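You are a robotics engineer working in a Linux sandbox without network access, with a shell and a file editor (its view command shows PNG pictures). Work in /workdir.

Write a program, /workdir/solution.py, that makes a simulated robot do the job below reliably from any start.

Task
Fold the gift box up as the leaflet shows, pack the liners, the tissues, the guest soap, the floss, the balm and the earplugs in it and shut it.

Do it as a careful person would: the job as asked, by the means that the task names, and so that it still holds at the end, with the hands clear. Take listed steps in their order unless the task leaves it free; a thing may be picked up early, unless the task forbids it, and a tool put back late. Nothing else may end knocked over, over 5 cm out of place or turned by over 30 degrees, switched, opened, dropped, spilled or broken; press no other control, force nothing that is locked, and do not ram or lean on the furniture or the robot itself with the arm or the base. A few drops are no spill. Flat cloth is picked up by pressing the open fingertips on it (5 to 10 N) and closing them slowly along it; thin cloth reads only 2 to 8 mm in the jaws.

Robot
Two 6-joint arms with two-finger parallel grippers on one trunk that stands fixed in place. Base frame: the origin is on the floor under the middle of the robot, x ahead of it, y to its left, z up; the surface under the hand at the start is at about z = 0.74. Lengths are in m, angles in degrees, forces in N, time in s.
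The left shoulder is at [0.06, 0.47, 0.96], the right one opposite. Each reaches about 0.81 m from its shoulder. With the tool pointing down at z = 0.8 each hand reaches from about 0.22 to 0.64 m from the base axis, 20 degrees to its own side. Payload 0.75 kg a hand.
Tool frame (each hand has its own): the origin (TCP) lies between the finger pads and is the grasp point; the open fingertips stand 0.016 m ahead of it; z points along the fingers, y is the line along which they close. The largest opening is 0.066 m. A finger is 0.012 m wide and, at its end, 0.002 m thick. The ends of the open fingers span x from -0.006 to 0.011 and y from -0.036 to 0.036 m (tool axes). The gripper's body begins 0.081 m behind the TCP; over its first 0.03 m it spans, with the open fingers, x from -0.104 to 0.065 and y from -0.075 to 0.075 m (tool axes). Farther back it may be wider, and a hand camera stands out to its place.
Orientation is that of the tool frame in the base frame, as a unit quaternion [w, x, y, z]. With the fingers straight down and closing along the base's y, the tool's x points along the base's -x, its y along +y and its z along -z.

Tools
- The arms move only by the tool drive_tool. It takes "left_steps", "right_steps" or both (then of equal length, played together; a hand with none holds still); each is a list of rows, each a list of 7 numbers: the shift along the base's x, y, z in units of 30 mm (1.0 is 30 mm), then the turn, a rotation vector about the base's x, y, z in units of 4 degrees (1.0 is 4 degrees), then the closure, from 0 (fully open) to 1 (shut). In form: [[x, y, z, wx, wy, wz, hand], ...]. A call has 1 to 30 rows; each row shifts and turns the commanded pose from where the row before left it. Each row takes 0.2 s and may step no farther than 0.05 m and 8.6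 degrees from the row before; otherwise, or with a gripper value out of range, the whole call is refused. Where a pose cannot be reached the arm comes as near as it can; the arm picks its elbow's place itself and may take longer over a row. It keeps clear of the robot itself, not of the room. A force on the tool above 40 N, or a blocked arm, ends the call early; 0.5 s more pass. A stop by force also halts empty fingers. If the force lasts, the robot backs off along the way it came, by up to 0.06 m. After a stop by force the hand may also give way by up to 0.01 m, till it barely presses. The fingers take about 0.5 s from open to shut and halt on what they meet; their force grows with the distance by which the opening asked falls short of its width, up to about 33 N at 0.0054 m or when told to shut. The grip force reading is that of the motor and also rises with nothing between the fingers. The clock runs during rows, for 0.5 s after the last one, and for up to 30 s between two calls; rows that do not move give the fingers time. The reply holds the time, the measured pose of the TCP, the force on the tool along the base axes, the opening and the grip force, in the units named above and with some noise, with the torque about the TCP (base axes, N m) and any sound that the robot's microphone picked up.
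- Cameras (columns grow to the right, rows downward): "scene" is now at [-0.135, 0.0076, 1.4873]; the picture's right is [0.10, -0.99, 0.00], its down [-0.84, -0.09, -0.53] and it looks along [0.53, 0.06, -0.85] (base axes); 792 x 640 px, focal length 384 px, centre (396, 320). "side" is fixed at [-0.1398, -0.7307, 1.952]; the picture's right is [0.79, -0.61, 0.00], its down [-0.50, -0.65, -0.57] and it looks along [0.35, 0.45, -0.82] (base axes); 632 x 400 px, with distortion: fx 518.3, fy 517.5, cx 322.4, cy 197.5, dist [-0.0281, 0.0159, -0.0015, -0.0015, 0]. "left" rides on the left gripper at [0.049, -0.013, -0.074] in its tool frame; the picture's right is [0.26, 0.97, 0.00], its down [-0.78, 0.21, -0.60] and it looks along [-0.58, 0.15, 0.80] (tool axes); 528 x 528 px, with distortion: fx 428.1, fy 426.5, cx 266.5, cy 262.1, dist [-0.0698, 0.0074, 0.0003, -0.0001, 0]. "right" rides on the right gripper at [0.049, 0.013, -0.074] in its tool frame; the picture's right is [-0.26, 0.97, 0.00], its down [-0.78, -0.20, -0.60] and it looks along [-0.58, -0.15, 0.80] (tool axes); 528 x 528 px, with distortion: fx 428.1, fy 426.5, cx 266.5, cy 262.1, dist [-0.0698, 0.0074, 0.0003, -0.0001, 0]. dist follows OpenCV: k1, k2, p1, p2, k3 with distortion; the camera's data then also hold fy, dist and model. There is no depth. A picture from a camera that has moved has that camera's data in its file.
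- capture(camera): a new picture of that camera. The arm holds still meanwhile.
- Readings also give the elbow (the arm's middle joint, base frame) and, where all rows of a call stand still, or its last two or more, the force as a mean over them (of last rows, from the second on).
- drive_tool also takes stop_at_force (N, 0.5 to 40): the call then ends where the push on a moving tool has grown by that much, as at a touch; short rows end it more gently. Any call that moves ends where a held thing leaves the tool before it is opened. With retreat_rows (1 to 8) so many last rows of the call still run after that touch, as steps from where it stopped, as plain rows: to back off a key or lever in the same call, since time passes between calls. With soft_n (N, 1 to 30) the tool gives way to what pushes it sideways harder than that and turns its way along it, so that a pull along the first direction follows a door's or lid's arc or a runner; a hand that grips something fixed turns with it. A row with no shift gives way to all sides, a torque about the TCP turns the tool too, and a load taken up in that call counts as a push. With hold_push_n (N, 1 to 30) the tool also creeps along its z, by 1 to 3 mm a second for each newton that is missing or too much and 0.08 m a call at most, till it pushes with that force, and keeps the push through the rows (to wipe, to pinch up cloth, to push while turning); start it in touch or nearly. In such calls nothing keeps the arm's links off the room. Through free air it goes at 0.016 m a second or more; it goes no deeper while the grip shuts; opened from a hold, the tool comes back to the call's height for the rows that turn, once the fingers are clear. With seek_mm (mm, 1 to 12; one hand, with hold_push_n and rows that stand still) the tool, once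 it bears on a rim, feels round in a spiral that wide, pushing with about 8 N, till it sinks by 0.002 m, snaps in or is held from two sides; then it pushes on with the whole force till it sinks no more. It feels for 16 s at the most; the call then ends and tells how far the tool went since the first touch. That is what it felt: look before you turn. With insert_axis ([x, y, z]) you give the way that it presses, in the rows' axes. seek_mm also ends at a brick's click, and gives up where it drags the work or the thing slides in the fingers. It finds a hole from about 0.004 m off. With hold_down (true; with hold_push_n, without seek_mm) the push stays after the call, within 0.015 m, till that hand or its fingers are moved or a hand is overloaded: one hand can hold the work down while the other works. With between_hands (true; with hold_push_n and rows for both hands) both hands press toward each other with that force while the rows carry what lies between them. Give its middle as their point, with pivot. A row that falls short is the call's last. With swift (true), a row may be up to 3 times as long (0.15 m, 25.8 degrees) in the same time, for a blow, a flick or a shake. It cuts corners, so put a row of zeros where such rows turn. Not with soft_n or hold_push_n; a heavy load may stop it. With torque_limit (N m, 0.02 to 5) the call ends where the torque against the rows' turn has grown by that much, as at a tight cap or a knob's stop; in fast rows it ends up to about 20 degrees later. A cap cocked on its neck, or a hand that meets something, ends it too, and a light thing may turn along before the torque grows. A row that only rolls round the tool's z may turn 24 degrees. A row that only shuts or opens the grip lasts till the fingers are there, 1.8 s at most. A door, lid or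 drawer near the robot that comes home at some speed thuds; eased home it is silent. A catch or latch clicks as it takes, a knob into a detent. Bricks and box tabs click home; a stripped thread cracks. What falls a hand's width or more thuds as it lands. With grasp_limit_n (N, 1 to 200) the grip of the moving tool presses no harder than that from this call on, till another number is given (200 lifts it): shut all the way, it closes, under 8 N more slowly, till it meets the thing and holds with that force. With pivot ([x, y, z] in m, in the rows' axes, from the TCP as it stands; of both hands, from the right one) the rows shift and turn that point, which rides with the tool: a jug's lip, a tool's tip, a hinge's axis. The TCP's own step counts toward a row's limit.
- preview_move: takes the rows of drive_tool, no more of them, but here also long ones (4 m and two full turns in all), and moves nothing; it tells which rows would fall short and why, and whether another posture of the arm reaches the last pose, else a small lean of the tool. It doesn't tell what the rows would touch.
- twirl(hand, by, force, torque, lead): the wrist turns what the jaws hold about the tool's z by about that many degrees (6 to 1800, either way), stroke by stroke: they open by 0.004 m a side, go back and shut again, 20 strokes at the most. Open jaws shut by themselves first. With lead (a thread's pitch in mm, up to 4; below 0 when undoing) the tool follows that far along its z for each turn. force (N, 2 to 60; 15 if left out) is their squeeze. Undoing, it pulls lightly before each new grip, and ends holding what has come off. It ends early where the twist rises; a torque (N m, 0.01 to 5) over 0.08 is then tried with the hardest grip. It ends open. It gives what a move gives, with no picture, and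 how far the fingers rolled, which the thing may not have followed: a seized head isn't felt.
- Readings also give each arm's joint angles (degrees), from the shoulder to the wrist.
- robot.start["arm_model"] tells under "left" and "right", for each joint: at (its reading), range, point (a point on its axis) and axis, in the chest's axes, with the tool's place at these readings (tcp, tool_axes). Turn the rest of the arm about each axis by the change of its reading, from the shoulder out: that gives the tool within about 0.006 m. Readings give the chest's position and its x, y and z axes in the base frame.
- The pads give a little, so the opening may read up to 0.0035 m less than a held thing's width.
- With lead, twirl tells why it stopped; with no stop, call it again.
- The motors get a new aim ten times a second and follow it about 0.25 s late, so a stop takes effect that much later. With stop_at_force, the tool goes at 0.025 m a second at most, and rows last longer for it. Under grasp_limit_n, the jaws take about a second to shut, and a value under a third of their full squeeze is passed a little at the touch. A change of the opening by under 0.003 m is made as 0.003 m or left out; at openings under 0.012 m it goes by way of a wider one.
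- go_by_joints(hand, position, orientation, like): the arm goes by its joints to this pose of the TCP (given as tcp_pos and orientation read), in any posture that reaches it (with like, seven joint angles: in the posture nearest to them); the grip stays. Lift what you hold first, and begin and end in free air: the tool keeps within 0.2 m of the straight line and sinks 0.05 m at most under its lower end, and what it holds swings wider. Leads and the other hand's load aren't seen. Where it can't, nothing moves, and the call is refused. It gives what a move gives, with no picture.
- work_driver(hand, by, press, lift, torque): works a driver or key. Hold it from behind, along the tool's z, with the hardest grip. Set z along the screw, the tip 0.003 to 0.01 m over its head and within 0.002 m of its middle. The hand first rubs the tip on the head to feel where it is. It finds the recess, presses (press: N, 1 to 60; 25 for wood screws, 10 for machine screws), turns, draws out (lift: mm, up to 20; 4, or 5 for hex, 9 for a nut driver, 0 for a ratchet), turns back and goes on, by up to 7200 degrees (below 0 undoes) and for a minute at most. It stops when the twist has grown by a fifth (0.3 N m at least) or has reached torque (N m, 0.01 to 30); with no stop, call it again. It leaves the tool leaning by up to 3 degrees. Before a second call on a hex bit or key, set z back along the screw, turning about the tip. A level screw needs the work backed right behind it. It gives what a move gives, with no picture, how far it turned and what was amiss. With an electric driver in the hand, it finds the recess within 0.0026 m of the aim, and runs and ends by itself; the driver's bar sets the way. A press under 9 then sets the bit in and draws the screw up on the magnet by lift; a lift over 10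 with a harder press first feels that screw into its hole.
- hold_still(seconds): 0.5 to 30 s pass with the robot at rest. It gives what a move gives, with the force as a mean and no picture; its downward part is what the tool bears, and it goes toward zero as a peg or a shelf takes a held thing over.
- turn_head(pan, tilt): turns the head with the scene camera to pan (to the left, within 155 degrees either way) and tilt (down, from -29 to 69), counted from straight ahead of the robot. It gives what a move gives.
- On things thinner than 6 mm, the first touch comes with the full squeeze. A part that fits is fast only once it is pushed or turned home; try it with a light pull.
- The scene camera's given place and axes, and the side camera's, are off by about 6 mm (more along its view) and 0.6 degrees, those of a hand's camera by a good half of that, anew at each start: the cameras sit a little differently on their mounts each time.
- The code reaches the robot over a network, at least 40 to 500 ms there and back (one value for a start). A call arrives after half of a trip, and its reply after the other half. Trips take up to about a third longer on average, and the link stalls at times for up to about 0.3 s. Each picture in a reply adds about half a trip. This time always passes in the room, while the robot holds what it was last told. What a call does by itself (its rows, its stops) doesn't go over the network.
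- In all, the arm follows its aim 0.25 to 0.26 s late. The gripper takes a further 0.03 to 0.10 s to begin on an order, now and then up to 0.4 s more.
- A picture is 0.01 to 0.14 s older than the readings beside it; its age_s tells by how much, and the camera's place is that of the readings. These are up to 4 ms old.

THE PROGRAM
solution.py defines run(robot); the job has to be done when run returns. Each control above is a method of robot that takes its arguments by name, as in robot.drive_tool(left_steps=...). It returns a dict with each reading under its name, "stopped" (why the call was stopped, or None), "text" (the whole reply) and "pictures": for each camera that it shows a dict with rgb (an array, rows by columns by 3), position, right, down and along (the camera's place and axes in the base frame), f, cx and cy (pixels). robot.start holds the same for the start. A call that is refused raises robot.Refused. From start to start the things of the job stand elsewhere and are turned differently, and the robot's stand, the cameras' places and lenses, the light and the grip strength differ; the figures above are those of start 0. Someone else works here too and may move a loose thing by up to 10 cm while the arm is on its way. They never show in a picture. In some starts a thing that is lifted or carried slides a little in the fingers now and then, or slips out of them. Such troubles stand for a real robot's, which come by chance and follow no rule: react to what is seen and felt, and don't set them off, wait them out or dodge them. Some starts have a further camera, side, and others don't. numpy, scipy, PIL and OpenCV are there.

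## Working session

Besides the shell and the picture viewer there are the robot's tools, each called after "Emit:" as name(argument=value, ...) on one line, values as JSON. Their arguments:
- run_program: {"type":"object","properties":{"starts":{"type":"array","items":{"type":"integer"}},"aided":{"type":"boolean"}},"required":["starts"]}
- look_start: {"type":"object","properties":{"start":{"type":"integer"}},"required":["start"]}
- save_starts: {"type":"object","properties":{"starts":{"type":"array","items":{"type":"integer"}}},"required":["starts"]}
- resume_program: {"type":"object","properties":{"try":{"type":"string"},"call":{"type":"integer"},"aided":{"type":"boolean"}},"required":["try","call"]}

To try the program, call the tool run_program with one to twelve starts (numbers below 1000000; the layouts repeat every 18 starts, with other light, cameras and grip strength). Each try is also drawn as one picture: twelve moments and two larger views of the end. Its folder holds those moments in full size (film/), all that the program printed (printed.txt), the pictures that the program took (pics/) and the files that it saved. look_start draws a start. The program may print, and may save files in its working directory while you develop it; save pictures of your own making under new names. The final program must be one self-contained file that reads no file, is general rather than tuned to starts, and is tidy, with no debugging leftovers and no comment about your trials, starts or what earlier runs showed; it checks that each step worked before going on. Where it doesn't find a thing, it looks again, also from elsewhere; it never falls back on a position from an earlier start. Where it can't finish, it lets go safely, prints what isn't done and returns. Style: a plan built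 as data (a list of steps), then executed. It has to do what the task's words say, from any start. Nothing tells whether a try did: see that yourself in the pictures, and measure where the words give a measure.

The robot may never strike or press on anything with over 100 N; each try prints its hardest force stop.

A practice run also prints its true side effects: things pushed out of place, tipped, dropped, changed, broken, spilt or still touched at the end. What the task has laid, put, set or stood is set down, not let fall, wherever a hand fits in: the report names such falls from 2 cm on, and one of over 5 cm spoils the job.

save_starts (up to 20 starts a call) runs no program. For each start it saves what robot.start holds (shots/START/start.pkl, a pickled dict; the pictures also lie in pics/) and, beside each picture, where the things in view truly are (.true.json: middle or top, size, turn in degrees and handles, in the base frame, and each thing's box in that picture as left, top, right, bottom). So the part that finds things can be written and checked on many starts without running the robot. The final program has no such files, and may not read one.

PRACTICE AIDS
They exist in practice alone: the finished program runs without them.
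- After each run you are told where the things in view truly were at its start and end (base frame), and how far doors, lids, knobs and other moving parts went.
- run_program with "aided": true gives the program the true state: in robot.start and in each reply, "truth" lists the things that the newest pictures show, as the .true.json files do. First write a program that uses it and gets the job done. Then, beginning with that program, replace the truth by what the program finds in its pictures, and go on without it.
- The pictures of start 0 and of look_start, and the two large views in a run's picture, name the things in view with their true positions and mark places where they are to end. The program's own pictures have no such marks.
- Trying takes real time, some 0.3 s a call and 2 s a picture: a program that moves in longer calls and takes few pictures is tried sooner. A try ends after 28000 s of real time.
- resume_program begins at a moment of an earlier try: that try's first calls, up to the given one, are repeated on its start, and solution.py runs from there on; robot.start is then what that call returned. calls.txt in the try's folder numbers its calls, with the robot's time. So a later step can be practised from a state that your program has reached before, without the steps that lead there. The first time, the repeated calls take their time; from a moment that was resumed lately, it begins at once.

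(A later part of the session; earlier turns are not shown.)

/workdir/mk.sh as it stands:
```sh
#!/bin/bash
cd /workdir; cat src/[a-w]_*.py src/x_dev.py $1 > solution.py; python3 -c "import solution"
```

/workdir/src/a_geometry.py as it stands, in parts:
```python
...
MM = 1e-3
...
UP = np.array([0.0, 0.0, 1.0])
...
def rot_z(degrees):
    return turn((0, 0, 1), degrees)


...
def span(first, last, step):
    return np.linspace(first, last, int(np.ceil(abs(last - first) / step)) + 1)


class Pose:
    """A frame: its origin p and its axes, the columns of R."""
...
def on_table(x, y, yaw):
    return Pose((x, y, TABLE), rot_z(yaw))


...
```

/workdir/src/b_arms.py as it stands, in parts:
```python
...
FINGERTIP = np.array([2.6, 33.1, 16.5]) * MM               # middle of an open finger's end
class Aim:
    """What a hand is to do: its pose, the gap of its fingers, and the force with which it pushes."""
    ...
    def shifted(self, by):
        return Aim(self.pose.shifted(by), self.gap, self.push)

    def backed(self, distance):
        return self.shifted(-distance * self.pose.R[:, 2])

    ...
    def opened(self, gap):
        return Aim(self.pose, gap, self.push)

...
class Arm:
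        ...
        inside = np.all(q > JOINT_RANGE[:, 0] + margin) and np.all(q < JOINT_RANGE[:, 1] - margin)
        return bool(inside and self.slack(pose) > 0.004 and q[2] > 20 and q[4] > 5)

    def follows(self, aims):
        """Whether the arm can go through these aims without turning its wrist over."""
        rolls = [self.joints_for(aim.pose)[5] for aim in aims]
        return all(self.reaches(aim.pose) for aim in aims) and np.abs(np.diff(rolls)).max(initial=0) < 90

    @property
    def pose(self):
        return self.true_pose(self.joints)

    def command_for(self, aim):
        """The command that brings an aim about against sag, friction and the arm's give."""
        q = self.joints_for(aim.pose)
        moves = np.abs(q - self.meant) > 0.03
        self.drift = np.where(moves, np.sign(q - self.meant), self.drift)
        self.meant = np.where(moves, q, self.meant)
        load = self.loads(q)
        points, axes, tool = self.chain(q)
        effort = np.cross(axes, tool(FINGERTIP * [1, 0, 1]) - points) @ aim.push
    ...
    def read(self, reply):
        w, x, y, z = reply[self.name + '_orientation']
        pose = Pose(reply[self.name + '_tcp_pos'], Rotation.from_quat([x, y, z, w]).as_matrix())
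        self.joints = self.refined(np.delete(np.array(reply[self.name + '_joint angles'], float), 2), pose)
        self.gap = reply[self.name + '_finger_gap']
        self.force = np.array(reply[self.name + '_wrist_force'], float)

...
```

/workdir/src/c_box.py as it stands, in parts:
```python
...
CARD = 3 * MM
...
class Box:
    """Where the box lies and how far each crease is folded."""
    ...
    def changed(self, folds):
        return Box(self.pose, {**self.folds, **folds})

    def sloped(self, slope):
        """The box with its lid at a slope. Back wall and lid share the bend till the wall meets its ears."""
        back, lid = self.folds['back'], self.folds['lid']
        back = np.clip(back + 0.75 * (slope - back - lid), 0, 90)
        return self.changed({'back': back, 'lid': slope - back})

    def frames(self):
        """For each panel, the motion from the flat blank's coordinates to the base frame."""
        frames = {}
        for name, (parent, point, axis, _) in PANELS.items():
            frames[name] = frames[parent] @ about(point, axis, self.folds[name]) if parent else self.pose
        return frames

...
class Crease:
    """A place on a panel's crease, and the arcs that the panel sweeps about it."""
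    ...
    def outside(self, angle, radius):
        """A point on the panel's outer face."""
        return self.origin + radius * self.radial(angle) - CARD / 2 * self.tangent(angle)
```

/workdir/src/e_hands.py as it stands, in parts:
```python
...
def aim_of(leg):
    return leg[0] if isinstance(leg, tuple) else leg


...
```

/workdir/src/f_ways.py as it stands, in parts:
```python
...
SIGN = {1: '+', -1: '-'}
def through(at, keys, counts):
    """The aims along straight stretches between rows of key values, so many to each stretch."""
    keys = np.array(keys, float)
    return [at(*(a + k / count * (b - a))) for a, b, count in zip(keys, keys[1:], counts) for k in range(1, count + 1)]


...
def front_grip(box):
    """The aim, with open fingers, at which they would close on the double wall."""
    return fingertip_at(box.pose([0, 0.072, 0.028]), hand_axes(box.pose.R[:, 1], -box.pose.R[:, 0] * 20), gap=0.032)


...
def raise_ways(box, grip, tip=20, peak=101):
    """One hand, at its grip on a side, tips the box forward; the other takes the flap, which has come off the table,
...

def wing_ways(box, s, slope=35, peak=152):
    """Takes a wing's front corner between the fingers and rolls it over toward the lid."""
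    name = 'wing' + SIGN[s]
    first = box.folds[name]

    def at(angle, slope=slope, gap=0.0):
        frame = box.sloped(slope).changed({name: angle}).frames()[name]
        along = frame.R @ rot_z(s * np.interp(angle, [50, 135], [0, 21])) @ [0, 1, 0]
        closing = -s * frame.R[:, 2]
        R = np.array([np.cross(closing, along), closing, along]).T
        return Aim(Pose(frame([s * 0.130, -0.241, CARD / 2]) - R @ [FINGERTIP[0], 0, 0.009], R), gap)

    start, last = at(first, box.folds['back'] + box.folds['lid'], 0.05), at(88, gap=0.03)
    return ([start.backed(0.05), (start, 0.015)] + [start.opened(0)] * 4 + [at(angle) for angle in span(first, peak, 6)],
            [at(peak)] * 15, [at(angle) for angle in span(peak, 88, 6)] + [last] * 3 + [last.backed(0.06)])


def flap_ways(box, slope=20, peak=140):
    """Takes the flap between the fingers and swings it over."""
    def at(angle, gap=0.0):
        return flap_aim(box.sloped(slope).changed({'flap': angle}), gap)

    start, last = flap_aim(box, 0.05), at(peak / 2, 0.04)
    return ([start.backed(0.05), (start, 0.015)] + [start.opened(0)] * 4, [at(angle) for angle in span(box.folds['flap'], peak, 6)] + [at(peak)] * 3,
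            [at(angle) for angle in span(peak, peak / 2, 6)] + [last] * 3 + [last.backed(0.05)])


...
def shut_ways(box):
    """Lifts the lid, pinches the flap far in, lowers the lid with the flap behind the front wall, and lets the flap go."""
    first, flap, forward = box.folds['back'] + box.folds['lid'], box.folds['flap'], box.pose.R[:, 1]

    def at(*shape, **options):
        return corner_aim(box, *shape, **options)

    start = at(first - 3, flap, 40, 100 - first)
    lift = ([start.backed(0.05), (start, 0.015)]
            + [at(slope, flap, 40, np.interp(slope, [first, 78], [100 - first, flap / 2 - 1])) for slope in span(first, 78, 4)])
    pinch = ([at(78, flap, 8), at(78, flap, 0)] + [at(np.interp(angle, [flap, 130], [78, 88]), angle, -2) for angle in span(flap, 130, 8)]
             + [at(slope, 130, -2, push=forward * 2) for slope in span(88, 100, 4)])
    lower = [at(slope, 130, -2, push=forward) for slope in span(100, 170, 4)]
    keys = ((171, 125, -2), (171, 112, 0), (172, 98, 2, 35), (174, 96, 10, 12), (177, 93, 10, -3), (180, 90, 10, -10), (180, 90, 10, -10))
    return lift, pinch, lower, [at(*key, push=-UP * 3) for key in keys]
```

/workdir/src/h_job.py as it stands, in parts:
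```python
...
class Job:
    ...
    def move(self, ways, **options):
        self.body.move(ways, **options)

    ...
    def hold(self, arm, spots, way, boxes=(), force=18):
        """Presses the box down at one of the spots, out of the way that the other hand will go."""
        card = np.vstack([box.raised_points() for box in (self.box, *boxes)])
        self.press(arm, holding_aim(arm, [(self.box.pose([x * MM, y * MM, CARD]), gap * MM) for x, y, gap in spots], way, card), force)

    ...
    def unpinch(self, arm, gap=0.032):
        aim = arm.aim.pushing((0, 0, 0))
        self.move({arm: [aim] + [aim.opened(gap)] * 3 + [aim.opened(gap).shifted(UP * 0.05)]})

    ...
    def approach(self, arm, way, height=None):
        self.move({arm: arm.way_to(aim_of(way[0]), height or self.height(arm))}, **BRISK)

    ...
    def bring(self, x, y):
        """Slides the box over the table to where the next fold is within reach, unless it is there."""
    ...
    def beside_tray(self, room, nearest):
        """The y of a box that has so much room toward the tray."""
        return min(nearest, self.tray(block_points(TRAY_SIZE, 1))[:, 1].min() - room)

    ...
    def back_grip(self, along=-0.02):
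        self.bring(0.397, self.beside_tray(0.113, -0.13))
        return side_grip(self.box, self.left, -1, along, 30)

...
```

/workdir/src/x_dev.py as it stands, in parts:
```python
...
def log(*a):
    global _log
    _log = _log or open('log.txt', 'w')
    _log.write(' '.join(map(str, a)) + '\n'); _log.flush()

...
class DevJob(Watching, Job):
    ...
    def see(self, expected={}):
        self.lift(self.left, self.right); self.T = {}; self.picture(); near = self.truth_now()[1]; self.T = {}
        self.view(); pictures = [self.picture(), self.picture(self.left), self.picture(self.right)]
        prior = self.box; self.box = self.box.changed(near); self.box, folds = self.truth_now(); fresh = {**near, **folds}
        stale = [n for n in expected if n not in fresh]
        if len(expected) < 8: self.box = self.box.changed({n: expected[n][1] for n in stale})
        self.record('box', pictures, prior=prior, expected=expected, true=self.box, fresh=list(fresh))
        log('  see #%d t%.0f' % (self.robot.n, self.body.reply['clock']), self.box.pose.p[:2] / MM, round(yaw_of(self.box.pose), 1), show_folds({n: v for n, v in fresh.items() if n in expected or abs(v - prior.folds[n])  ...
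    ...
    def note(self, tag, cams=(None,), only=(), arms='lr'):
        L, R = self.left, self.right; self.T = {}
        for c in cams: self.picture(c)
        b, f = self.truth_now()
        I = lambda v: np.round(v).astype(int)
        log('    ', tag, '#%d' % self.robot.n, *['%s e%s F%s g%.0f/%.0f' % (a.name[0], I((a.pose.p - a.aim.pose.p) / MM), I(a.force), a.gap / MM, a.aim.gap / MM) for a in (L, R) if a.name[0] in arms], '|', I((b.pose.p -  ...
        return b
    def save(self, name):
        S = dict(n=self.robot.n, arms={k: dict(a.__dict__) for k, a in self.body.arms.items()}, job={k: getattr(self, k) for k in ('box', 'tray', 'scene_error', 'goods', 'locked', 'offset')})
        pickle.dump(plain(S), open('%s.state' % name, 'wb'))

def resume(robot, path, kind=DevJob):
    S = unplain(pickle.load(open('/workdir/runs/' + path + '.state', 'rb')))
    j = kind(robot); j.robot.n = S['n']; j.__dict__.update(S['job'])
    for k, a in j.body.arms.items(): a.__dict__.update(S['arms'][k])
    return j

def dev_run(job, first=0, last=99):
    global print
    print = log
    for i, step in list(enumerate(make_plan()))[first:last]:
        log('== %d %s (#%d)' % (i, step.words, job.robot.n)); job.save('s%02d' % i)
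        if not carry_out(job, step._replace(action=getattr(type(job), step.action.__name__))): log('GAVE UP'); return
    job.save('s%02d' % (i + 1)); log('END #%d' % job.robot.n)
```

Emit:
resume_program(try="089_start12", call=303, aided=true)

```text
start 12: the program ran to its end; ended at 940 s after 66 calls; force stops 0; side effects: none; picture: runs/090_start12/film.png
truly, at the start (base frame, m): gift box middle [0.392, -0.092, 0.741], turned 175.0 degrees; liners middle [0.408, 0.285, 0.757], turned -23.0 degrees; gift box inside top [0.392, -0.093, 0.743], turned 175.0 degrees; tissues middle [0.45, 0.183, 0.757], turned -19.0 degrees; guest soap middle [0.377, 0.213, 0.754], turned -27.0 degrees; floss middle [0.552, 0.224, 0.752], turned -118.0 degrees; balm middle [0.48, 0.255, 0.753], turned -103.0 degrees; earplugs middle [0.521, 0.153, 0.756], turned -21.0 degrees; gift box front wall middle [0.401, 0.01, 0.741], turned to -0.0 degrees (shut 90.0, open 0.0); gift box right side middle [0.266, -0.08, 0.741], turned to 0.0 degrees (shut 90.0, open 0.0); gift box wall top middle [0.404, 0.038, 0.741], turned to -0.0 degrees (shut 90.0, open 0.0); gift box right front ear middle [0.276, 0.022, 0.741], turned to -0.0 degrees (shut 90.0, open 0.0); gift box inner wall middle [0.407, 0.066, 0.741], turned to -0.0 degrees (shut 90.0, open 0.0); gift box back wall middle [0.383, -0.193, 0.741], turned to -0.0 degrees (shut 90.0, open 0.0); gift box right back ear middle [0.257, -0.181, 0.741], turned to 0.0 degrees (shut 90.0, open 0.0); gift box left side middle [0.518, -0.103, 0.741], turned to 0.0 degrees (shut 90.0, open 0.0)
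truly, at the end (base frame, m): gift box middle [0.322, -0.109, 0.741], turned -179.0 degrees; liners middle [0.408, 0.285, 0.757], turned -23.0 degrees; gift box inside top [0.322, -0.111, 0.743], turned -179.0 degrees; tissues middle [0.45, 0.183, 0.757], turned -19.0 degrees; guest soap middle [0.377, 0.213, 0.754], turned -27.0 degrees; floss middle [0.552, 0.224, 0.752], turned -118.0 degrees; balm middle [0.48, 0.255, 0.753], turned -103.0 degrees; earplugs middle [0.521, 0.153, 0.756], turned -21.0 degrees; gift box lid flap middle [0.325, -0.363, 0.835], turned to 69.6 degrees (shut 90.0, open 0.0); gift box wall top middle [0.321, -0.036, 0.792], turned to 81.3 degrees (shut 90.0, open 0.0); gift box left lid wing middle [0.424, -0.293, 0.804], turned to 82.7 degrees (shut 90.0, open 0.0); gift box right front ear middle [0.249, -0.037, 0.766], turned to 89.6 degrees (shut 90.0, open 0.0); gift box front wall middle [0.321, -0.032, 0.767], turned to 89.5 degrees (shut 90.0, open 0.0); gift box inner wall middle [0.321, -0.039, 0.768], turned to 97.8 degrees (shut 90.0, open 0.0); gift box lid middle [0.324, -0.299, 0.785], turned to 6.4 degrees (shut 90.0, open 0.0); gift box left front ear middle [0.393, -0.035, 0.767], turned to 89.6 degrees (shut 90.0, open 0.0)
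truly, parts that move: gift box front wall turns from 90 (shut) to 0 (open) degrees: -0 at the start, -0 to 89.5 on the way, 89.5 at the end; gift box right side turns from 90 (shut) to 0 (open) degrees: 0 at the start, 0 to 90.5 on the way, 90.3 at the end; gift box wall top turns from 90 (shut) to 0 (open) degrees: -0 at the start, -0 to 81.3 on the way, 81.3 at the end; gift box right front ear turns from 90 (shut) to 0 (open) degrees: -0 at the start, -0 to 89.6 on the way, 89.6 at the end; gift box inner wall turns from 90 (shut) to 0 (open) degrees: -0 at the start, -0 to 98.6 on the way, 97.8 at the end; gift box back wall turns from 90 (shut) to 0 (open) degrees: -0 at the start, -1.4 to 80.8 on the way, 17.4 at the end; gift box right back ear turns from 90 (shut) to 0 (open) degrees: 0 at the start, 0 to 90.2 on the way, 90.1 at the end; gift box left side turns from 90 (shut) to 0 (open) degrees: 0 at the start, 0 to 89 on the way, 89 at the end
```

```bash
cd /workdir && ./l1
```

```text
090_start12
 see #312 t770 [ 405.7 -133.2] 0.6 lid 10 back 35 
== 13 fold the far wing in (#312)
 see #328 t821 [ 403.9 -132.7] 1.6 wing+ 83 lid 6 
== 14 fold the near wing in (#328)
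 see #343 t866 [ 401.6 -132.7] 1.5 wing- 84 
== 15 fold the flap in (#343)
 see #357 t907 [ 400.6 -124.4] 1.9 flap 70 
END #357
 see #369 t939 [ 322.6 -109.3] 0.3 back 17 
```

```bash
cd /workdir && cat > exp.py <<'E'
def run(robot):
    j = resume(robot, '090_start12/a')
    N = lambda tag: j.note(tag, (None,), ('back', 'lid', 'flap', 'wing+', 'wing-'))
    log(j.box.folds)
    left, right, grip = j.left, j.right, front_grip(j.box)
    j.pinch(left, grip, 6)
    lift, pinch, lower, free = shut_ways(j.box)
    j.approach(right, lift); N('over')
    j.move({right: lift[:2]}); N('at')
    j.move({right: lift[2:]}); N('lifted')
    j.move({right: pinch[:2]}); N('touch')
    j.move({right: pinch[2:]}); N('pinched')
    forward = j.box.pose.R[:, 1]
    j.move({left: [grip.opened(0)] + [grip] * 3 + [grip.shifted(UP * 0.04 + forward * 0.005), grip.shifted(UP * 0.08 + forward * 0.28)]}); N('left off')
    for a in range(0, len(lower), 5):
        j.move({right: lower[a:a + 5]}); N('lower%d' % a)
    j.move({right: free[:3]}); N('free3')
    j.move({right: free[3:]}); N('free')
    j.box = j.box.changed({'back': 90, 'lid': 90, 'flap': 90})
    j.see({'back': (25, 90, 95), 'lid': (0, 90, 98), 'flap': (30, 88, 100)})
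E
./mk.sh exp.py
```

```text
(no output)
```

Emit:
resume_program(try="090_start12", call=369, aided=true)

```text
start 12: the program crashed; ended at 978 s after 20 calls; force stops 1, the hardest at 40 N; side effects: care box lid is still touched; care box flap is still touched; picture: runs/091_start12/film.png
truly, at the start (base frame, m): gift box middle [0.392, -0.092, 0.741], turned 175.0 degrees; liners middle [0.408, 0.285, 0.757], turned -23.0 degrees; gift box inside top [0.392, -0.093, 0.743], turned 175.0 degrees; tissues middle [0.45, 0.183, 0.757], turned -19.0 degrees; guest soap middle [0.377, 0.213, 0.754], turned -27.0 degrees; floss middle [0.552, 0.224, 0.752], turned -118.0 degrees; balm middle [0.48, 0.255, 0.753], turned -103.0 degrees; earplugs middle [0.521, 0.153, 0.756], turned -21.0 degrees; gift box front wall middle [0.401, 0.01, 0.741], turned to -0.0 degrees (shut 90.0, open 0.0); gift box right side middle [0.266, -0.08, 0.741], turned to 0.0 degrees (shut 90.0, open 0.0); gift box wall top middle [0.404, 0.038, 0.741], turned to -0.0 degrees (shut 90.0, open 0.0); gift box right front ear middle [0.276, 0.022, 0.741], turned to -0.0 degrees (shut 90.0, open 0.0); gift box inner wall middle [0.407, 0.066, 0.741], turned to -0.0 degrees (shut 90.0, open 0.0); gift box back wall middle [0.383, -0.193, 0.741], turned to -0.0 degrees (shut 90.0, open 0.0); gift box right back ear middle [0.257, -0.181, 0.741], turned to 0.0 degrees (shut 90.0, open 0.0); gift box left side middle [0.518, -0.103, 0.741], turned to 0.0 degrees (shut 90.0, open 0.0)
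truly, at the end (base frame, m): gift box middle [0.334, -0.067, 0.741], turned -180.0 degrees; liners middle [0.408, 0.285, 0.757], turned -23.0 degrees; tissues middle [0.45, 0.183, 0.757], turned -19.0 degrees; guest soap middle [0.377, 0.213, 0.754], turned -27.0 degrees; floss middle [0.552, 0.224, 0.752], turned -118.0 degrees; balm middle [0.48, 0.255, 0.753], turned -103.0 degrees; earplugs middle [0.521, 0.153, 0.756], turned -21.0 degrees; gift box lid flap middle [0.334, -0.061, 0.879], turned to 154.7 degrees (shut 90.0, open 0.0); gift box lid middle [0.334, -0.102, 0.845], turned to 47.1 degrees (shut 90.0, open 0.0); gift box right lid wing middle [0.232, -0.087, 0.835], turned to 75.6 degrees (shut 90.0, open 0.0); gift box wall top middle [0.333, 0.006, 0.792], turned to 81.5 degrees (shut 90.0, open 0.0); gift box left lid wing middle [0.433, -0.085, 0.835], turned to 82.9 degrees (shut 90.0, open 0.0); gift box inner wall middle [0.333, 0.002, 0.768], turned to 97.6 degrees (shut 90.0, open 0.0); gift box front wall middle [0.333, 0.009, 0.767], turned to 89.5 degrees (shut 90.0, open 0.0); gift box back wall middle [0.334, -0.147, 0.767], turned to 84.0 degrees (shut 90.0, open 0.0); gift box right front ear middle [0.261, 0.005, 0.767], turned to 90.0 degrees (shut 90.0, open 0.0)
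truly, parts that move: gift box front wall turns from 90 (shut) to 0 (open) degrees: -0 at the start, -0 to 89.8 on the way, 89.5 at the end; gift box right side turns from 90 (shut) to 0 (open) degrees: 0 at the start, 0 to 90.5 on the way, 90.2 at the end; gift box wall top turns from 90 (shut) to 0 (open) degrees: -0 at the start, -0 to 81.5 on the way, 81.5 at the end; gift box right front ear turns from 90 (shut) to 0 (open) degrees: -0 at the start, -0 to 90 on the way, 90 at the end; gift box inner wall turns from 90 (shut) to 0 (open) degrees: -0 at the start, -0 to 99 on the way, 97.6 at the end; gift box back wall turns from 90 (shut) to 0 (open) degrees: -0 at the start, -0 to 84 on the way, 84 at the end; gift box right back ear turns from 90 (shut) to 0 (open) degrees: 0 at the start, 0 to 90.2 on the way, 90 at the end; gift box left side turns from 90 (shut) to 0 (open) degrees: 0 at the start, 0 to 89 on the way, 89 at the end
Traceback (most recent call last):
  File "solution.py", line 1663, in run
    j.move({right: lower[a:a + 5]}); N('lower%d' % a)
    ~~~~~~^^^^^^^^^^^^^^^^^^^^^^^^^
  File "solution.py", line 1573, in move
    self.body.move(ways, **o)
    ~~~~~~~~~~~~~~^^^^^^^^^^^
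  File "solution.py", line 330, in move
    stages = self.play(stages, options)
  File "solution.py", line 349, in play
    raise Trouble('an arm was stopped: ' + why)
<run_path>.Trouble: an arm was stopped: stopped in row 3 (right hand): the force on the tool passed its limit at 40 N (the readings are from after the stop); the commanded pose is now the measured one
```

```bash
cd /workdir && ./l1
```

```text
091_start12
{'floor': 0.0, 'front': 89.5, 'rim': 81.3, 'inner': 97.8, 'back': 17.4, 'lid': 6.4, 'flap': 69.6, 'side+': 89.0, 'front ear+': 89.6, 'back ear+': 88.7, 'wing+': 82.7, 'side-': 90.3, 'front ear-': 89.6, 'back ear-': 90.1, 'wing-': 83.5}
 over #372 l e[-1 -1 0] F[-4 8 9] g9/0 r e[-1 -1 2] F[2 0 3] g66/66 | [ 0 -2] 0 flap 70 
 at #374 l e[-1 -1 0] F[-4 7 10] g9/0 r e[-2 -1 1] F[ 3 -2 3] g66/66 | [ 0 -2] 0 flap 70 lid 7 wing- 83 
 lifted #376 l e[-1 -1 0] F[-3 6 11] g9/0 r e[-1 -2 1] F[ 9 -1 -6] g66/66 | [ 0 -2] 0 flap 70 lid 17 
 touch #378 l e[-1 -1 0] F[-2 5 10] g9/0 r e[ 0 -1 2] F[2 1 5] g49/49 | [ 0 -2] 0 flap 70 lid 18 wing- 83 
 pinched #380 l e[-1 -1 0] F[-2 3 11] g9/0 r e[1 1 5] F[-4 -6 1] g25/25 | [ 0 -2] 0 flap 120 lid 34 wing- 83 
 left off #382 l e[-1 -1 1] F[ 6 -9 -2] g32/32 r e[1 2 5] F[-4 -5 1] g25/25 | [ 0 -2] 0 flap 119 lid 34 wing- 83 wing+ 83 back 69 
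 lower0 #384 l e[-1 1 1] F[ 5 -6 -3] g32/32 r e[1 0 4] F[-4 -7 2] g25/25 | [ 0 -3] 0 flap 118 lid 42 wing- 83 wing+ 83 back 78 
 lower5 #386 l e[-1 1 1] F[ 5 -6 -3] g32/32 r e[ 3 -1 10] F[ -3 -10 9] g28/25 | [3 9] 1 flap 125 lid 49 wing- 78 wing+ 83 back 82 
 lower10 #388 l e[-1 1 1] F[ 4 -5 -3] g32/32 r e[ 9 0 36] F[ -5 -15 29] g29/25 | [ 9 32] 0 flap 135 lid 48 wing- 76 wing+ 83 
 #389 drive_tool: stopped in row 3 (right hand): the force on the tool passed its limit at 40 N (the readings are from after the stop); the commanded pose is now the measured one
```

```bash
cd /workdir && ls runs/091_start12/pics runs/091_start12/film; cat show.py | head -30
```

```text
runs/091_start12/film:
00_757s.png
01_798s.png
02_891s.png
03_939s.png
04_952s.png
05_955s.png
06_960s.png
07_964s.png
08_969s.png
09_971s.png
10_977s.png
11_978s.png

runs/091_start12/pics:
426_right.json
426_right.png
429_scene.json
429_scene.png
431_scene.json
431_scene.png
433_scene.json
433_scene.png
435_scene.json
435_scene.png
437_scene.json
437_scene.png
439_scene.json
439_scene.png
441_scene.json
441_scene.png
443_scene.json
443_scene.png
445_scene.json
445_scene.png
import sys,glob,cv2,numpy as np,os
# show.py pattern cols scale [first last]  -> v/a.png from the newest run (or RUN=...)
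d=os.environ.get('RUN') or sorted(glob.glob('/workdir/runs/*'),key=os.path.getmtime)[-1]
F=sorted(f for p in sys.argv[1].split(',') for f in glob.glob(f'{d}/pics/*{p}*.png') if '/000_' not in f); cols=int(sys.argv[2]); sc=float(sys.argv[3])
if len(sys.argv)>4: F=eval('F['+sys.argv[4]+']') if ':' in sys.argv[4] else [F[int(i)] for i in sys.argv[4].split(',')]
ims=[]
for f in F:
    im=cv2.imread(f)
    if 'left' in f or 'right' in f: im=cv2.rotate(im,cv2.ROTATE_180)
    elif 'scene' in f:
        c=eval(os.environ.get('CROP','(330,130,680,480)')); im=im[c[1]:c[3],c[0]:c[2]]
    im=cv2.resize(im,(int(528*sc),int(528*sc)),interpolation=cv2.INTER_AREA if im.shape[0]>528*sc else cv2.INTER_CUBIC); cv2.putText(im,os.path.basename(f)[:-4],(3,14),0,.5,(0,255,255),1); ims.append(im)
while len(ims)%cols: ims.append(ims[0]*0)
cv2.imwrite('/workdir/v/a.png',np.vstack([np.hstack(ims[i:i+cols]) for i in range(0,len(ims),cols)]))
```

View /workdir/runs/091_start12/film.png

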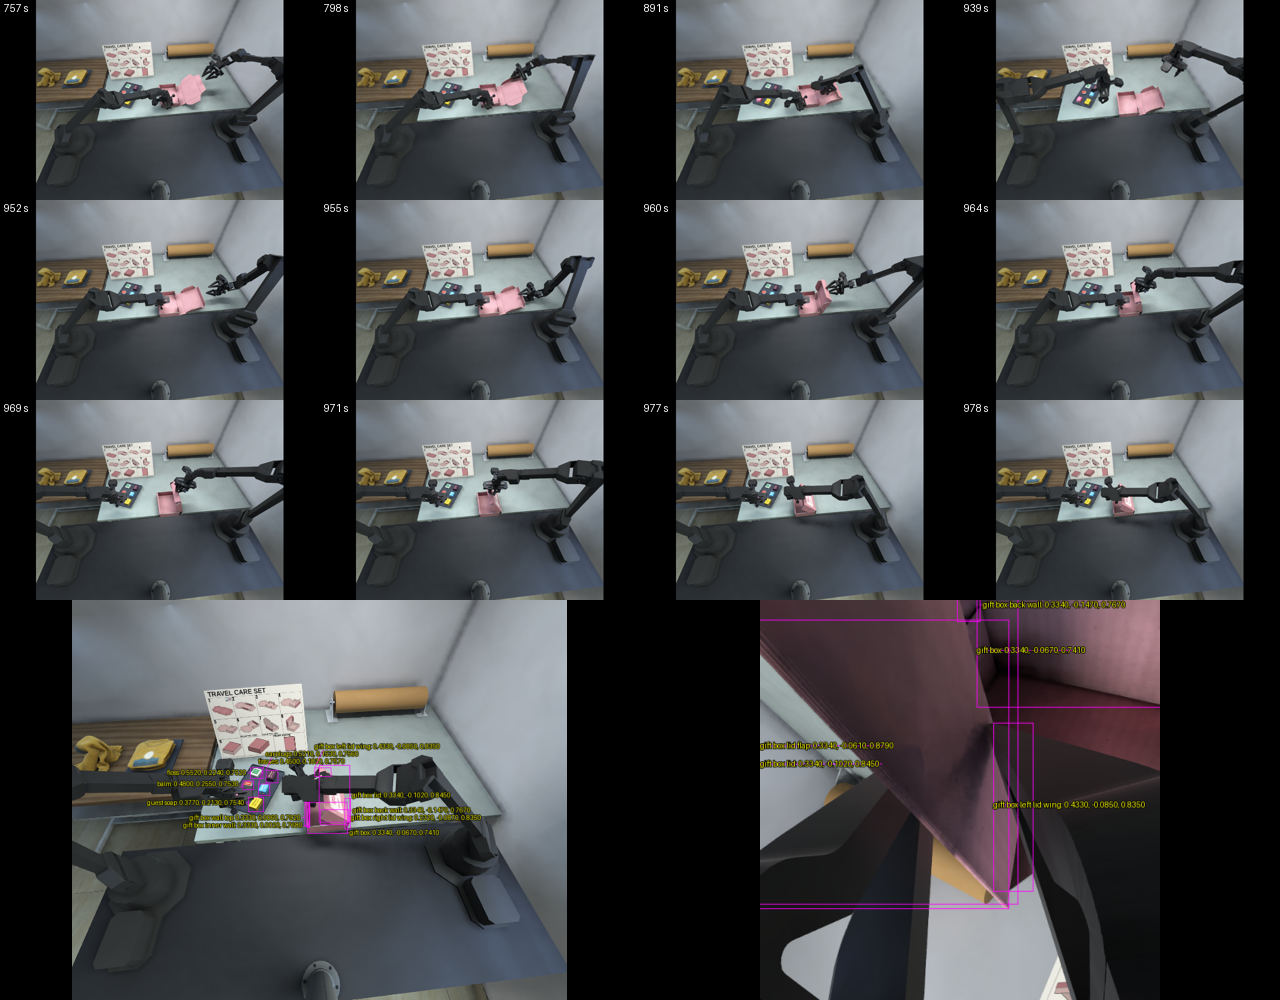

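```bash
cd /workdir && CROP='(370,240,490,360)' python3 show.py scene 3 0.8 '-6:'
```

```text
(no output)
```

View /workdir/v/a.png

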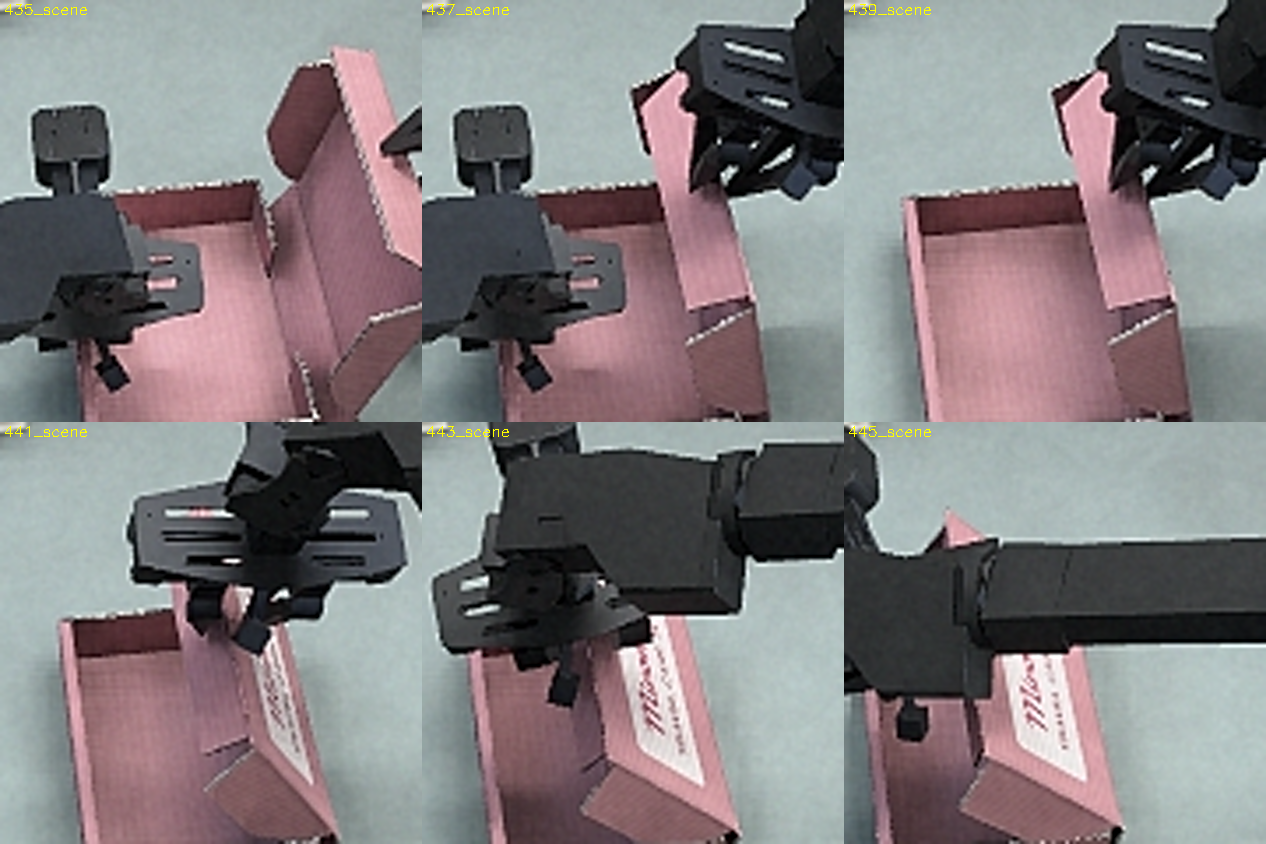

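```bash
cd /workdir && cat > exp.py <<'E'
def run(robot):
    j = resume(robot, '088_start12/a'); j.robot.n = 303
    tip, take, held, swing = raise_ways(j.box, j.back_grip())
    for arm, way in ((j.left, tip + held), (j.right, take + swing)):
        for leg in way[-3:]: arm.told, arm.aim = arm.command_for(aim_of(leg)), aim_of(leg)
    j.left.sure = j.right.sure = False
    j.box = Box(on_table(.4057, -.1332, .6), {**j.box.folds, 'back': 35, 'lid': 10})
    j.lift(j.right)
    N = lambda tag: j.note(tag, (None,), ('back', 'lid', 'flap', 'wing+', 'wing-'), 'r')
    for s in (1, -1):
        ways = wing_ways(j.box, s, peak=152)
        j.approach(j.right, ways[0]); j.move({j.right: ways[0]}); N('152')
        for peak in ((160, 168) if s > 0 else ()):
            w = wing_ways(j.box, s, peak=peak); j.move({j.right: w[1][:3]}); N(str(peak))
        if s < 0:
            N('again'); j.body.take(j.robot.hold_still(seconds=20)); N('20s')
        j.move({j.right: ways[2]}); N('off'); j.lift(j.right); j.body.take(j.robot.hold_still(seconds=10)); N('later')
    j.save('a')
E
./mk.sh exp.py
```

```text
(no output)
```

Emit:
resume_program(try="089_start12", call=303, aided=true)

```text
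start 12: the program ran to its end; ended at 855 s after 27 calls; force stops 0; side effects: care box right side is still touched; picture: runs/092_start12/film.png
truly, at the start (base frame, m): gift box middle [0.392, -0.092, 0.741], turned 175.0 degrees; liners middle [0.408, 0.285, 0.757], turned -23.0 degrees; gift box inside top [0.392, -0.093, 0.743], turned 175.0 degrees; tissues middle [0.45, 0.183, 0.757], turned -19.0 degrees; guest soap middle [0.377, 0.213, 0.754], turned -27.0 degrees; floss middle [0.552, 0.224, 0.752], turned -118.0 degrees; balm middle [0.48, 0.255, 0.753], turned -103.0 degrees; earplugs middle [0.521, 0.153, 0.756], turned -21.0 degrees; gift box front wall middle [0.401, 0.01, 0.741], turned to -0.0 degrees (shut 90.0, open 0.0); gift box right side middle [0.266, -0.08, 0.741], turned to 0.0 degrees (shut 90.0, open 0.0); gift box wall top middle [0.404, 0.038, 0.741], turned to -0.0 degrees (shut 90.0, open 0.0); gift box right front ear middle [0.276, 0.022, 0.741], turned to -0.0 degrees (shut 90.0, open 0.0); gift box inner wall middle [0.407, 0.066, 0.741], turned to -0.0 degrees (shut 90.0, open 0.0); gift box back wall middle [0.383, -0.193, 0.741], turned to -0.0 degrees (shut 90.0, open 0.0); gift box right back ear middle [0.257, -0.181, 0.741], turned to 0.0 degrees (shut 90.0, open 0.0); gift box left side middle [0.518, -0.103, 0.741], turned to 0.0 degrees (shut 90.0, open 0.0)
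truly, at the end (base frame, m): gift box middle [0.4, -0.134, 0.741], turned -179.0 degrees; liners middle [0.408, 0.285, 0.757], turned -23.0 degrees; tissues middle [0.45, 0.183, 0.757], turned -19.0 degrees; guest soap middle [0.377, 0.213, 0.754], turned -27.0 degrees; floss middle [0.552, 0.224, 0.752], turned -118.0 degrees; balm middle [0.48, 0.255, 0.753], turned -103.0 degrees; earplugs middle [0.521, 0.153, 0.756], turned -21.0 degrees; gift box right side middle [0.299, -0.136, 0.767], turned to 90.9 degrees (shut 90.0, open 0.0); gift box right back ear middle [0.328, -0.209, 0.766], turned to 90.1 degrees (shut 90.0, open 0.0); gift box right front ear middle [0.327, -0.062, 0.766], turned to 89.6 degrees (shut 90.0, open 0.0); gift box lid flap middle [0.405, -0.39, 0.857], turned to 1.0 degrees (shut 90.0, open 0.0); gift box wall top middle [0.399, -0.061, 0.792], turned to 80.7 degrees (shut 90.0, open 0.0); gift box front wall middle [0.399, -0.058, 0.767], turned to 89.5 degrees (shut 90.0, open 0.0); gift box back wall middle [0.402, -0.234, 0.752], turned to 25.8 degrees (shut 90.0, open 0.0); gift box right lid wing middle [0.287, -0.319, 0.806], turned to 0.3 degrees (shut 90.0, open 0.0); gift box lid middle [0.403, -0.315, 0.804], turned to 9.0 degrees (shut 90.0, open 0.0)
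truly, parts that move: gift box front wall turns from 90 (shut) to 0 (open) degrees: -0 at the start, -0 to 89.5 on the way, 89.5 at the end; gift box right side turns from 90 (shut) to 0 (open) degrees: 0 at the start, 0 to 91.5 on the way, 90.9 at the end; gift box wall top turns from 90 (shut) to 0 (open) degrees: -0 at the start, -0 to 80.7 on the way, 80.7 at the end; gift box right front ear turns from 90 (shut) to 0 (open) degrees: -0 at the start, -0 to 89.6 on the way, 89.6 at the end; gift box inner wall turns from 90 (shut) to 0 (open) degrees: -0 at the start, -0 to 98.5 on the way, 98.4 at the end; gift box back wall turns from 90 (shut) to 0 (open) degrees: -0 at the start, -0 to 34.8 on the way, 25.8 at the end; gift box right back ear turns from 90 (shut) to 0 (open) degrees: 0 at the start, 0 to 90.2 on the way, 90.1 at the end; gift box left side turns from 90 (shut) to 0 (open) degrees: 0 at the start, 0 to 0 on the way, 0 at the end
```

```bash
cd /workdir && ./l1
```

```text
092_start12
 152 #309 r e[ 0 -1 0] F[ 2 -1 4] g3/0 | [-3 -1] 0 wing+ 142 flap -11 lid 8 
 160 #311 r e[ 0 -2 0] F[2 0 4] g4/0 | [-4 0] 1 wing+ 146 flap -12 lid 6 
 168 #313 r e[ 0 -3 1] F[2 1 5] g5/0 | [-5 0] 1 wing+ 150 flap -12 lid 5 
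 off #315 r e[-1 1 2] F[ 0 0 -6] g30/30 | [-5 1] 1 flap 1 wing+ 85 
 later #318 r e[0 0 5] F[ 3 0 -4] g30/30 | [-4 -1] 1 back 27 flap 1 
 152 #322 r e[-1 0 2] F[-8 1 2] g0/0 | [-5 -2] 0 flap 1 lid 6 
 again #323 r e[-1 0 2] F[-8 1 2] g0/0 | [-4 -2] 0 flap 1 lid 6 
 20s #325 r e[0 0 2] F[-2 0 2] g0/0 | [-5 -3] 0 flap 1 lid 6 
 off #327 r e[-1 2 0] F[ 0 2 -7] g30/30 | [-5 -2] 0 flap 1 
 later #330 r e[1 0 3] F[ 4 0 -3] g30/30 | [-5 -2] 0 flap 1 back 26 
```

```bash
cd /workdir && python3 - <<'E'
def sub(f,a,b,n=1):
    s=open(f).read(); assert s.count(a)>=1,(f,a); open(f,'w').write(s.replace(a,b) if n==0 else s.replace(a,b,n))
s=open('src/f_ways.py').read()
a=s.index('def wing_ways'); b=s.index('def flap_ways')
s=s[:a]+'''def wing_ways(box, s, slope=35, peak=140):
    """Takes a wing's front corner between the fingers and rolls it over toward the lid."""
    name = 'wing' + SIGN[s]
    first = box.folds[name]

    def at(angle, slope=slope, gap=0.0):
        frame = box.sloped(slope).changed({name: angle}).frames()[name]
        along = frame.R @ rot_z(s * np.interp(angle, [50, 135], [0, 21])) @ [0, 1, 0]
        closing = -s * frame.R[:, 2]
        R = np.array([np.cross(closing, along), closing, along]).T
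        return Aim(Pose(frame([s * 0.128, -0.241, CARD / 2]) - R @ [FINGERTIP[0], 0, 0.009], R), gap)

    start, last = at(first, box.slope, 0.056), at(78, gap=0.03)
    return ([start.backed(0.05), (start, 0.015)] + [start.opened(0)] * 4,
            [at(angle) for angle in span(first, peak, 7)] + [at(peak)] * 3 + [at(angle) for angle in span(peak, 78, 7)] + [last] * 3 + [last.backed(0.06)])


def wing_squeeze_way(box, s, peak=160):
    """With one finger under the lid, sweeps a standing wing on with the other and squeezes it toward the lid."""
    name = 'wing' + SIGN[s]
    crease, first, lid = Crease(box, name, -0.232), box.folds[name], box.frames()['lid'].R
    R = np.array([s * lid[:, 0], -s * lid[:, 2], lid[:, 1]]).T

    def at(angle, clear=0.0, wider=0.0):
        pad = crease.outside(angle, 0.032) + crease.out * (clear + 8 * MM - FINGERTIP[0])
        gap = (pad - crease.origin) @ crease.inward + CARD / 2 + wider
        return Aim(Pose(pad - R @ [0, -s * gap / 2, FINGERTIP[2]], R), gap)

    start, last = at(first, 0.01, 0.022).shifted(-crease.inward * 4 * MM), at(92, 0.012, 0.015)
    return ([start.backed(0.05), (start, 0.015)] + [at(angle, 0, np.interp(angle, [90, 122], [0.018, 0])) for angle in span(first, peak, 8)]
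            + [at(peak)] * 8 + [at(angle, 0, 2 * MM) for angle in span(peak, 105, 14)] + [last, last.backed(0.06)])


'''+s[b:]
s=s.replace("first, flap, forward = box.folds['back'] + box.folds['lid'], box","first, flap, forward = box.slope, box")
open('src/f_ways.py','w').write(s)
sub('src/c_box.py','''    def sloped(self, slope):''','''    @property
    def slope(self):
        return self.folds['back'] + self.folds['lid']

    def sloped(self, slope):''')
sub('src/c_box.py',"""        back, lid = self.folds['back'], self.folds['lid']
        back = np.clip(back + 0.75 * (slope - back - lid), 0, 90)""","""        back = np.clip(self.folds['back'] + 0.75 * (slope - self.slope), 0, 90)""")
E
cat > exp.py <<'E'
def run(robot):
    j = resume(robot, '092_start12/a'); j.left.sure = j.right.sure = False
    j.box = Box(on_table(.4007, -.135, 1.0), {**j.box.folds, 'back': 25.8, 'lid': 9, 'wing+': 85, 'wing-': 0})
    N = lambda tag: j.note(tag, (None,), ('back', 'lid', 'flap', 'wing+', 'wing-'), 'r')
    j.lift(j.right)
    ways = wing_ways(j.box, -1); j.approach(j.right, ways[0]); j.move({j.right: ways[0]}); N('taken'); j.move({j.right: ways[1]}); b = N('rolled')
    for s in (-1, 1):
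        j.box = j.box.changed({k: b.folds[k] for k in ('lid', 'wing-')})
        way = wing_squeeze_way(j.box, s); n = len(way) - 15
        j.approach(j.right, way); j.move({j.right: way[:2]}); N('at')
        for a, c in ((2, n - 6), (n - 6, n - 3), (n - 3, n + 8)):
            j.move({j.right: way[a:c]}); N('to%d/%d' % (c, n))
        j.move({j.right: way[n + 8:]}); b = N('off')
    j.unpinch(j.left); j.see({'wing+': (0, 90, 100), 'wing-': (0, 90, 100), 'back': (0, 25, 50), 'lid': (0, 9, 20)})
    dev_run(j, 15, 16)
    j.bring(0.325, j.beside_tray(0.1, -0.11)); j.save('a')
E
./mk.sh exp.py
```

```text
(no output)
```

Emit:
resume_program(try="092_start12", call=330, aided=true)

```text
start 12: the program ran to its end; ended at 1005 s after 64 calls; force stops 0; side effects: none; picture: runs/093_start12/film.png
truly, at the start (base frame, m): gift box middle [0.392, -0.092, 0.741], turned 175.0 degrees; liners middle [0.408, 0.285, 0.757], turned -23.0 degrees; gift box inside top [0.392, -0.093, 0.743], turned 175.0 degrees; tissues middle [0.45, 0.183, 0.757], turned -19.0 degrees; guest soap middle [0.377, 0.213, 0.754], turned -27.0 degrees; floss middle [0.552, 0.224, 0.752], turned -118.0 degrees; balm middle [0.48, 0.255, 0.753], turned -103.0 degrees; earplugs middle [0.521, 0.153, 0.756], turned -21.0 degrees; gift box front wall middle [0.401, 0.01, 0.741], turned to -0.0 degrees (shut 90.0, open 0.0); gift box right side middle [0.266, -0.08, 0.741], turned to 0.0 degrees (shut 90.0, open 0.0); gift box wall top middle [0.404, 0.038, 0.741], turned to -0.0 degrees (shut 90.0, open 0.0); gift box right front ear middle [0.276, 0.022, 0.741], turned to -0.0 degrees (shut 90.0, open 0.0); gift box inner wall middle [0.407, 0.066, 0.741], turned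 to -0.0 degrees (shut 90.0, open 0.0); gift box back wall middle [0.383, -0.193, 0.741], turned to -0.0 degrees (shut 90.0, open 0.0); gift box right back ear middle [0.257, -0.181, 0.741], turned to 0.0 degrees (shut 90.0, open 0.0); gift box left side middle [0.518, -0.103, 0.741], turned to 0.0 degrees (shut 90.0, open 0.0)
truly, at the end (base frame, m): gift box middle [0.323, -0.11, 0.741], turned -179.0 degrees; liners middle [0.408, 0.285, 0.757], turned -23.0 degrees; gift box inside top [0.323, -0.111, 0.743], turned -179.0 degrees; tissues middle [0.45, 0.183, 0.757], turned -19.0 degrees; guest soap middle [0.377, 0.213, 0.754], turned -27.0 degrees; floss middle [0.552, 0.224, 0.752], turned -118.0 degrees; balm middle [0.48, 0.255, 0.753], turned -103.0 degrees; earplugs middle [0.521, 0.153, 0.756], turned -21.0 degrees; gift box lid flap middle [0.327, -0.365, 0.834], turned to 68.0 degrees (shut 90.0, open 0.0); gift box wall top middle [0.322, -0.036, 0.792], turned to 82.0 degrees (shut 90.0, open 0.0); gift box left lid wing middle [0.43, -0.294, 0.802], turned to 68.3 degrees (shut 90.0, open 0.0); gift box right front ear middle [0.25, -0.037, 0.767], turned to 89.6 degrees (shut 90.0, open 0.0); gift box front wall middle [0.322, -0.033, 0.767], turned to 89.5 degrees (shut 90.0, open 0.0); gift box inner wall middle [0.322, -0.04, 0.768], turned to 97.0 degrees (shut 90.0, open 0.0); gift box lid middle [0.326, -0.3, 0.785], turned to 6.5 degrees (shut 90.0, open 0.0); gift box left front ear middle [0.395, -0.035, 0.767], turned to 89.6 degrees (shut 90.0, open 0.0)
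truly, parts that move: gift box front wall turns from 90 (shut) to 0 (open) degrees: -0 at the start, -0 to 89.5 on the way, 89.5 at the end; gift box right side turns from 90 (shut) to 0 (open) degrees: 0 at the start, 0 to 91.5 on the way, 89.7 at the end; gift box wall top turns from 90 (shut) to 0 (open) degrees: -0 at the start, -0 to 82 on the way, 82 at the end; gift box right front ear turns from 90 (shut) to 0 (open) degrees: -0 at the start, -0 to 89.6 on the way, 89.6 at the end; gift box inner wall turns from 90 (shut) to 0 (open) degrees: -0 at the start, -0 to 98.5 on the way, 97 at the end; gift box back wall turns from 90 (shut) to 0 (open) degrees: -0 at the start, -0 to 34.8 on the way, 17 at the end; gift box right back ear turns from 90 (shut) to 0 (open) degrees: 0 at the start, 0 to 90.2 on the way, 90 at the end; gift box left side turns from 90 (shut) to 0 (open) degrees: 0 at the start, 0 to 89.1 on the way, 89.1 at the end
```

```bash
cd /workdir && ./l1
```

```text
093_start12
 taken #334 r e[-2 1 -1] F[ 2 -4 4] g2/0 | [ 0 -1] -1 flap 1 
 rolled #338 r e[-1 1 0] F[ 0 1 -7] g30/30 | [ 0 -1] 0 wing- 71 flap -1 
 at #341 r e[-1 -1 0] F[ 2 -2 4] g53/53 | [ 0 -1] -1 wing- 71 flap -1 
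 to9/15 #343 r e[-3 1 0] F[-9 2 4] g35/35 | [1 4] 1 wing- 103 flap -1 lid 9 
 to12/15 #345 r e[-3 1 1] F[-8 2 2] g25/24 | [2 6] 3 wing- 112 flap -1 lid 8 
 to23/15 #347 r e[-2 1 0] F[-9 3 3] g16/14 | [ 3 10] 4 wing- 124 flap -1 lid 6 
 off #349 r e[2 1 1] F[ 0 1 -7] g49/49 | [ 3 10] 4 wing- 71 back 30 
 at #352 r e[ 4 -8 5] F[ 1 -8 8] g55/55 | [ 0 10] 5 wing+ 84 flap -1 lid 15 
 to7/13 #354 r e[3 1 4] F[11 -2 -5] g35/35 | [ 1 10] 5 wing+ 86 flap -1 lid 10 
 to10/13 #356 r e[2 0 2] F[10 -1 -5] g24/24 | [1 8] 4 wing+ 85 flap -1 lid 10 
 to21/13 #358 r e[1 0 3] F[ 9 0 -5] g14/14 | [1 7] 4 flap -1 wing+ 85 lid 10 
 off #360 r e[1 1 2] F[ 0 0 -6] g49/49 | [1 7] 3 flap -1 wing+ 68 
 see #369 t933 [ 402.4 -129.6] 3.2 wing+ 68 lid 8 wing- 71 STALE ['back']
== 15 fold the flap in (#369)
 see #382 t973 [ 401.9 -122.4] 2.6 flap 68 
END #382
 see #394 t1004 [ 323.8 -110.1] 0.5 back 17 
```

```bash
cd /workdir && python3 - <<'E'
s=open('src/f_ways.py').read()
a=s.index('def wing_squeeze_way'); b=s.index('def flap_ways')
s=s[:a]+'''def wing_squeeze_way(box, s):
    """With one finger under the lid, sweeps a standing wing on with the other and squeezes it toward the lid."""
    name = 'wing' + SIGN[s]
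    crease, lid = Crease(box, name, -0.227), box.frames()['lid'].R
    R = np.array([s * lid[:, 0], -s * lid[:, 2], lid[:, 1]]).T

    def at(inward, height, below, force):
        pad = crease.origin - crease.out * inward * MM + crease.inward * height * MM
        gap = (height + below) * MM + CARD / 2
        return Aim(Pose(pad - R @ [0, -s * gap / 2, FINGERTIP[2]], R), gap, -crease.out * force)

    first = -21 - 41 * np.cos(np.radians(box.folds[name]))
    keys = [[first, 24, 24, 0], [-8, 27, 20, 1], [8, 26, 6, 4], [36, 23, 2, 4], [36, 14.5, 0, 2]]
    start, last = at(*keys[0]), at(36, 46, 16, 0)
    return [start.backed(0.05), (start, 0.015)] + through(at, keys, (2, 3, 5, 3)) + [at(*keys[-1])] * 8 + [at(20, 27, 3, 0), at(-15, 30, 15, 0), at(-15, 30, 15, 0).backed(0.06)]


'''+s[b:]
open('src/f_ways.py','w').write(s)
E
cat > exp.py <<'E'
def run(robot):
    j = resume(robot, '092_start12/a'); j.left.sure = j.right.sure = False
    j.box = Box(on_table(.4007, -.135, 1.0), {**j.box.folds, 'back': 25.8, 'lid': 9, 'wing+': 85, 'wing-': 0})
    N = lambda tag: j.note(tag, (None,), ('back', 'lid', 'flap', 'wing+', 'wing-', 'side-'), 'lr')
    j.unpinch(j.left); j.lift(j.right, j.left)
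    ways = wing_ways(j.box, -1); j.hold(j.left, [(0, -20, 60), (0, 0, 60)], ways[0] + ways[1], force=20); N('held')
    j.approach(j.right, ways[0]); j.move({j.right: ways[0]}); N('taken'); j.move({j.right: ways[1]}); b = N('rolled')
    for s in (-1, 1):
        j.box = j.box.changed({k: b.folds[k] for k in ('lid', 'wing-')}); j.box.pose = b.pose
        way = wing_squeeze_way(j.box, s)
        j.approach(j.right, way); j.move({j.right: way[:2]}); N('at')
        for a, c in ((2, 7), (7, 10), (10, 12), (12, 23)):
            j.move({j.right: way[a:c]}); N('to%d' % c)
        j.move({j.right: way[23:]}); b = N('off')
    j.save('a')
E
./mk.sh exp.py
```

```text
(no output)
```

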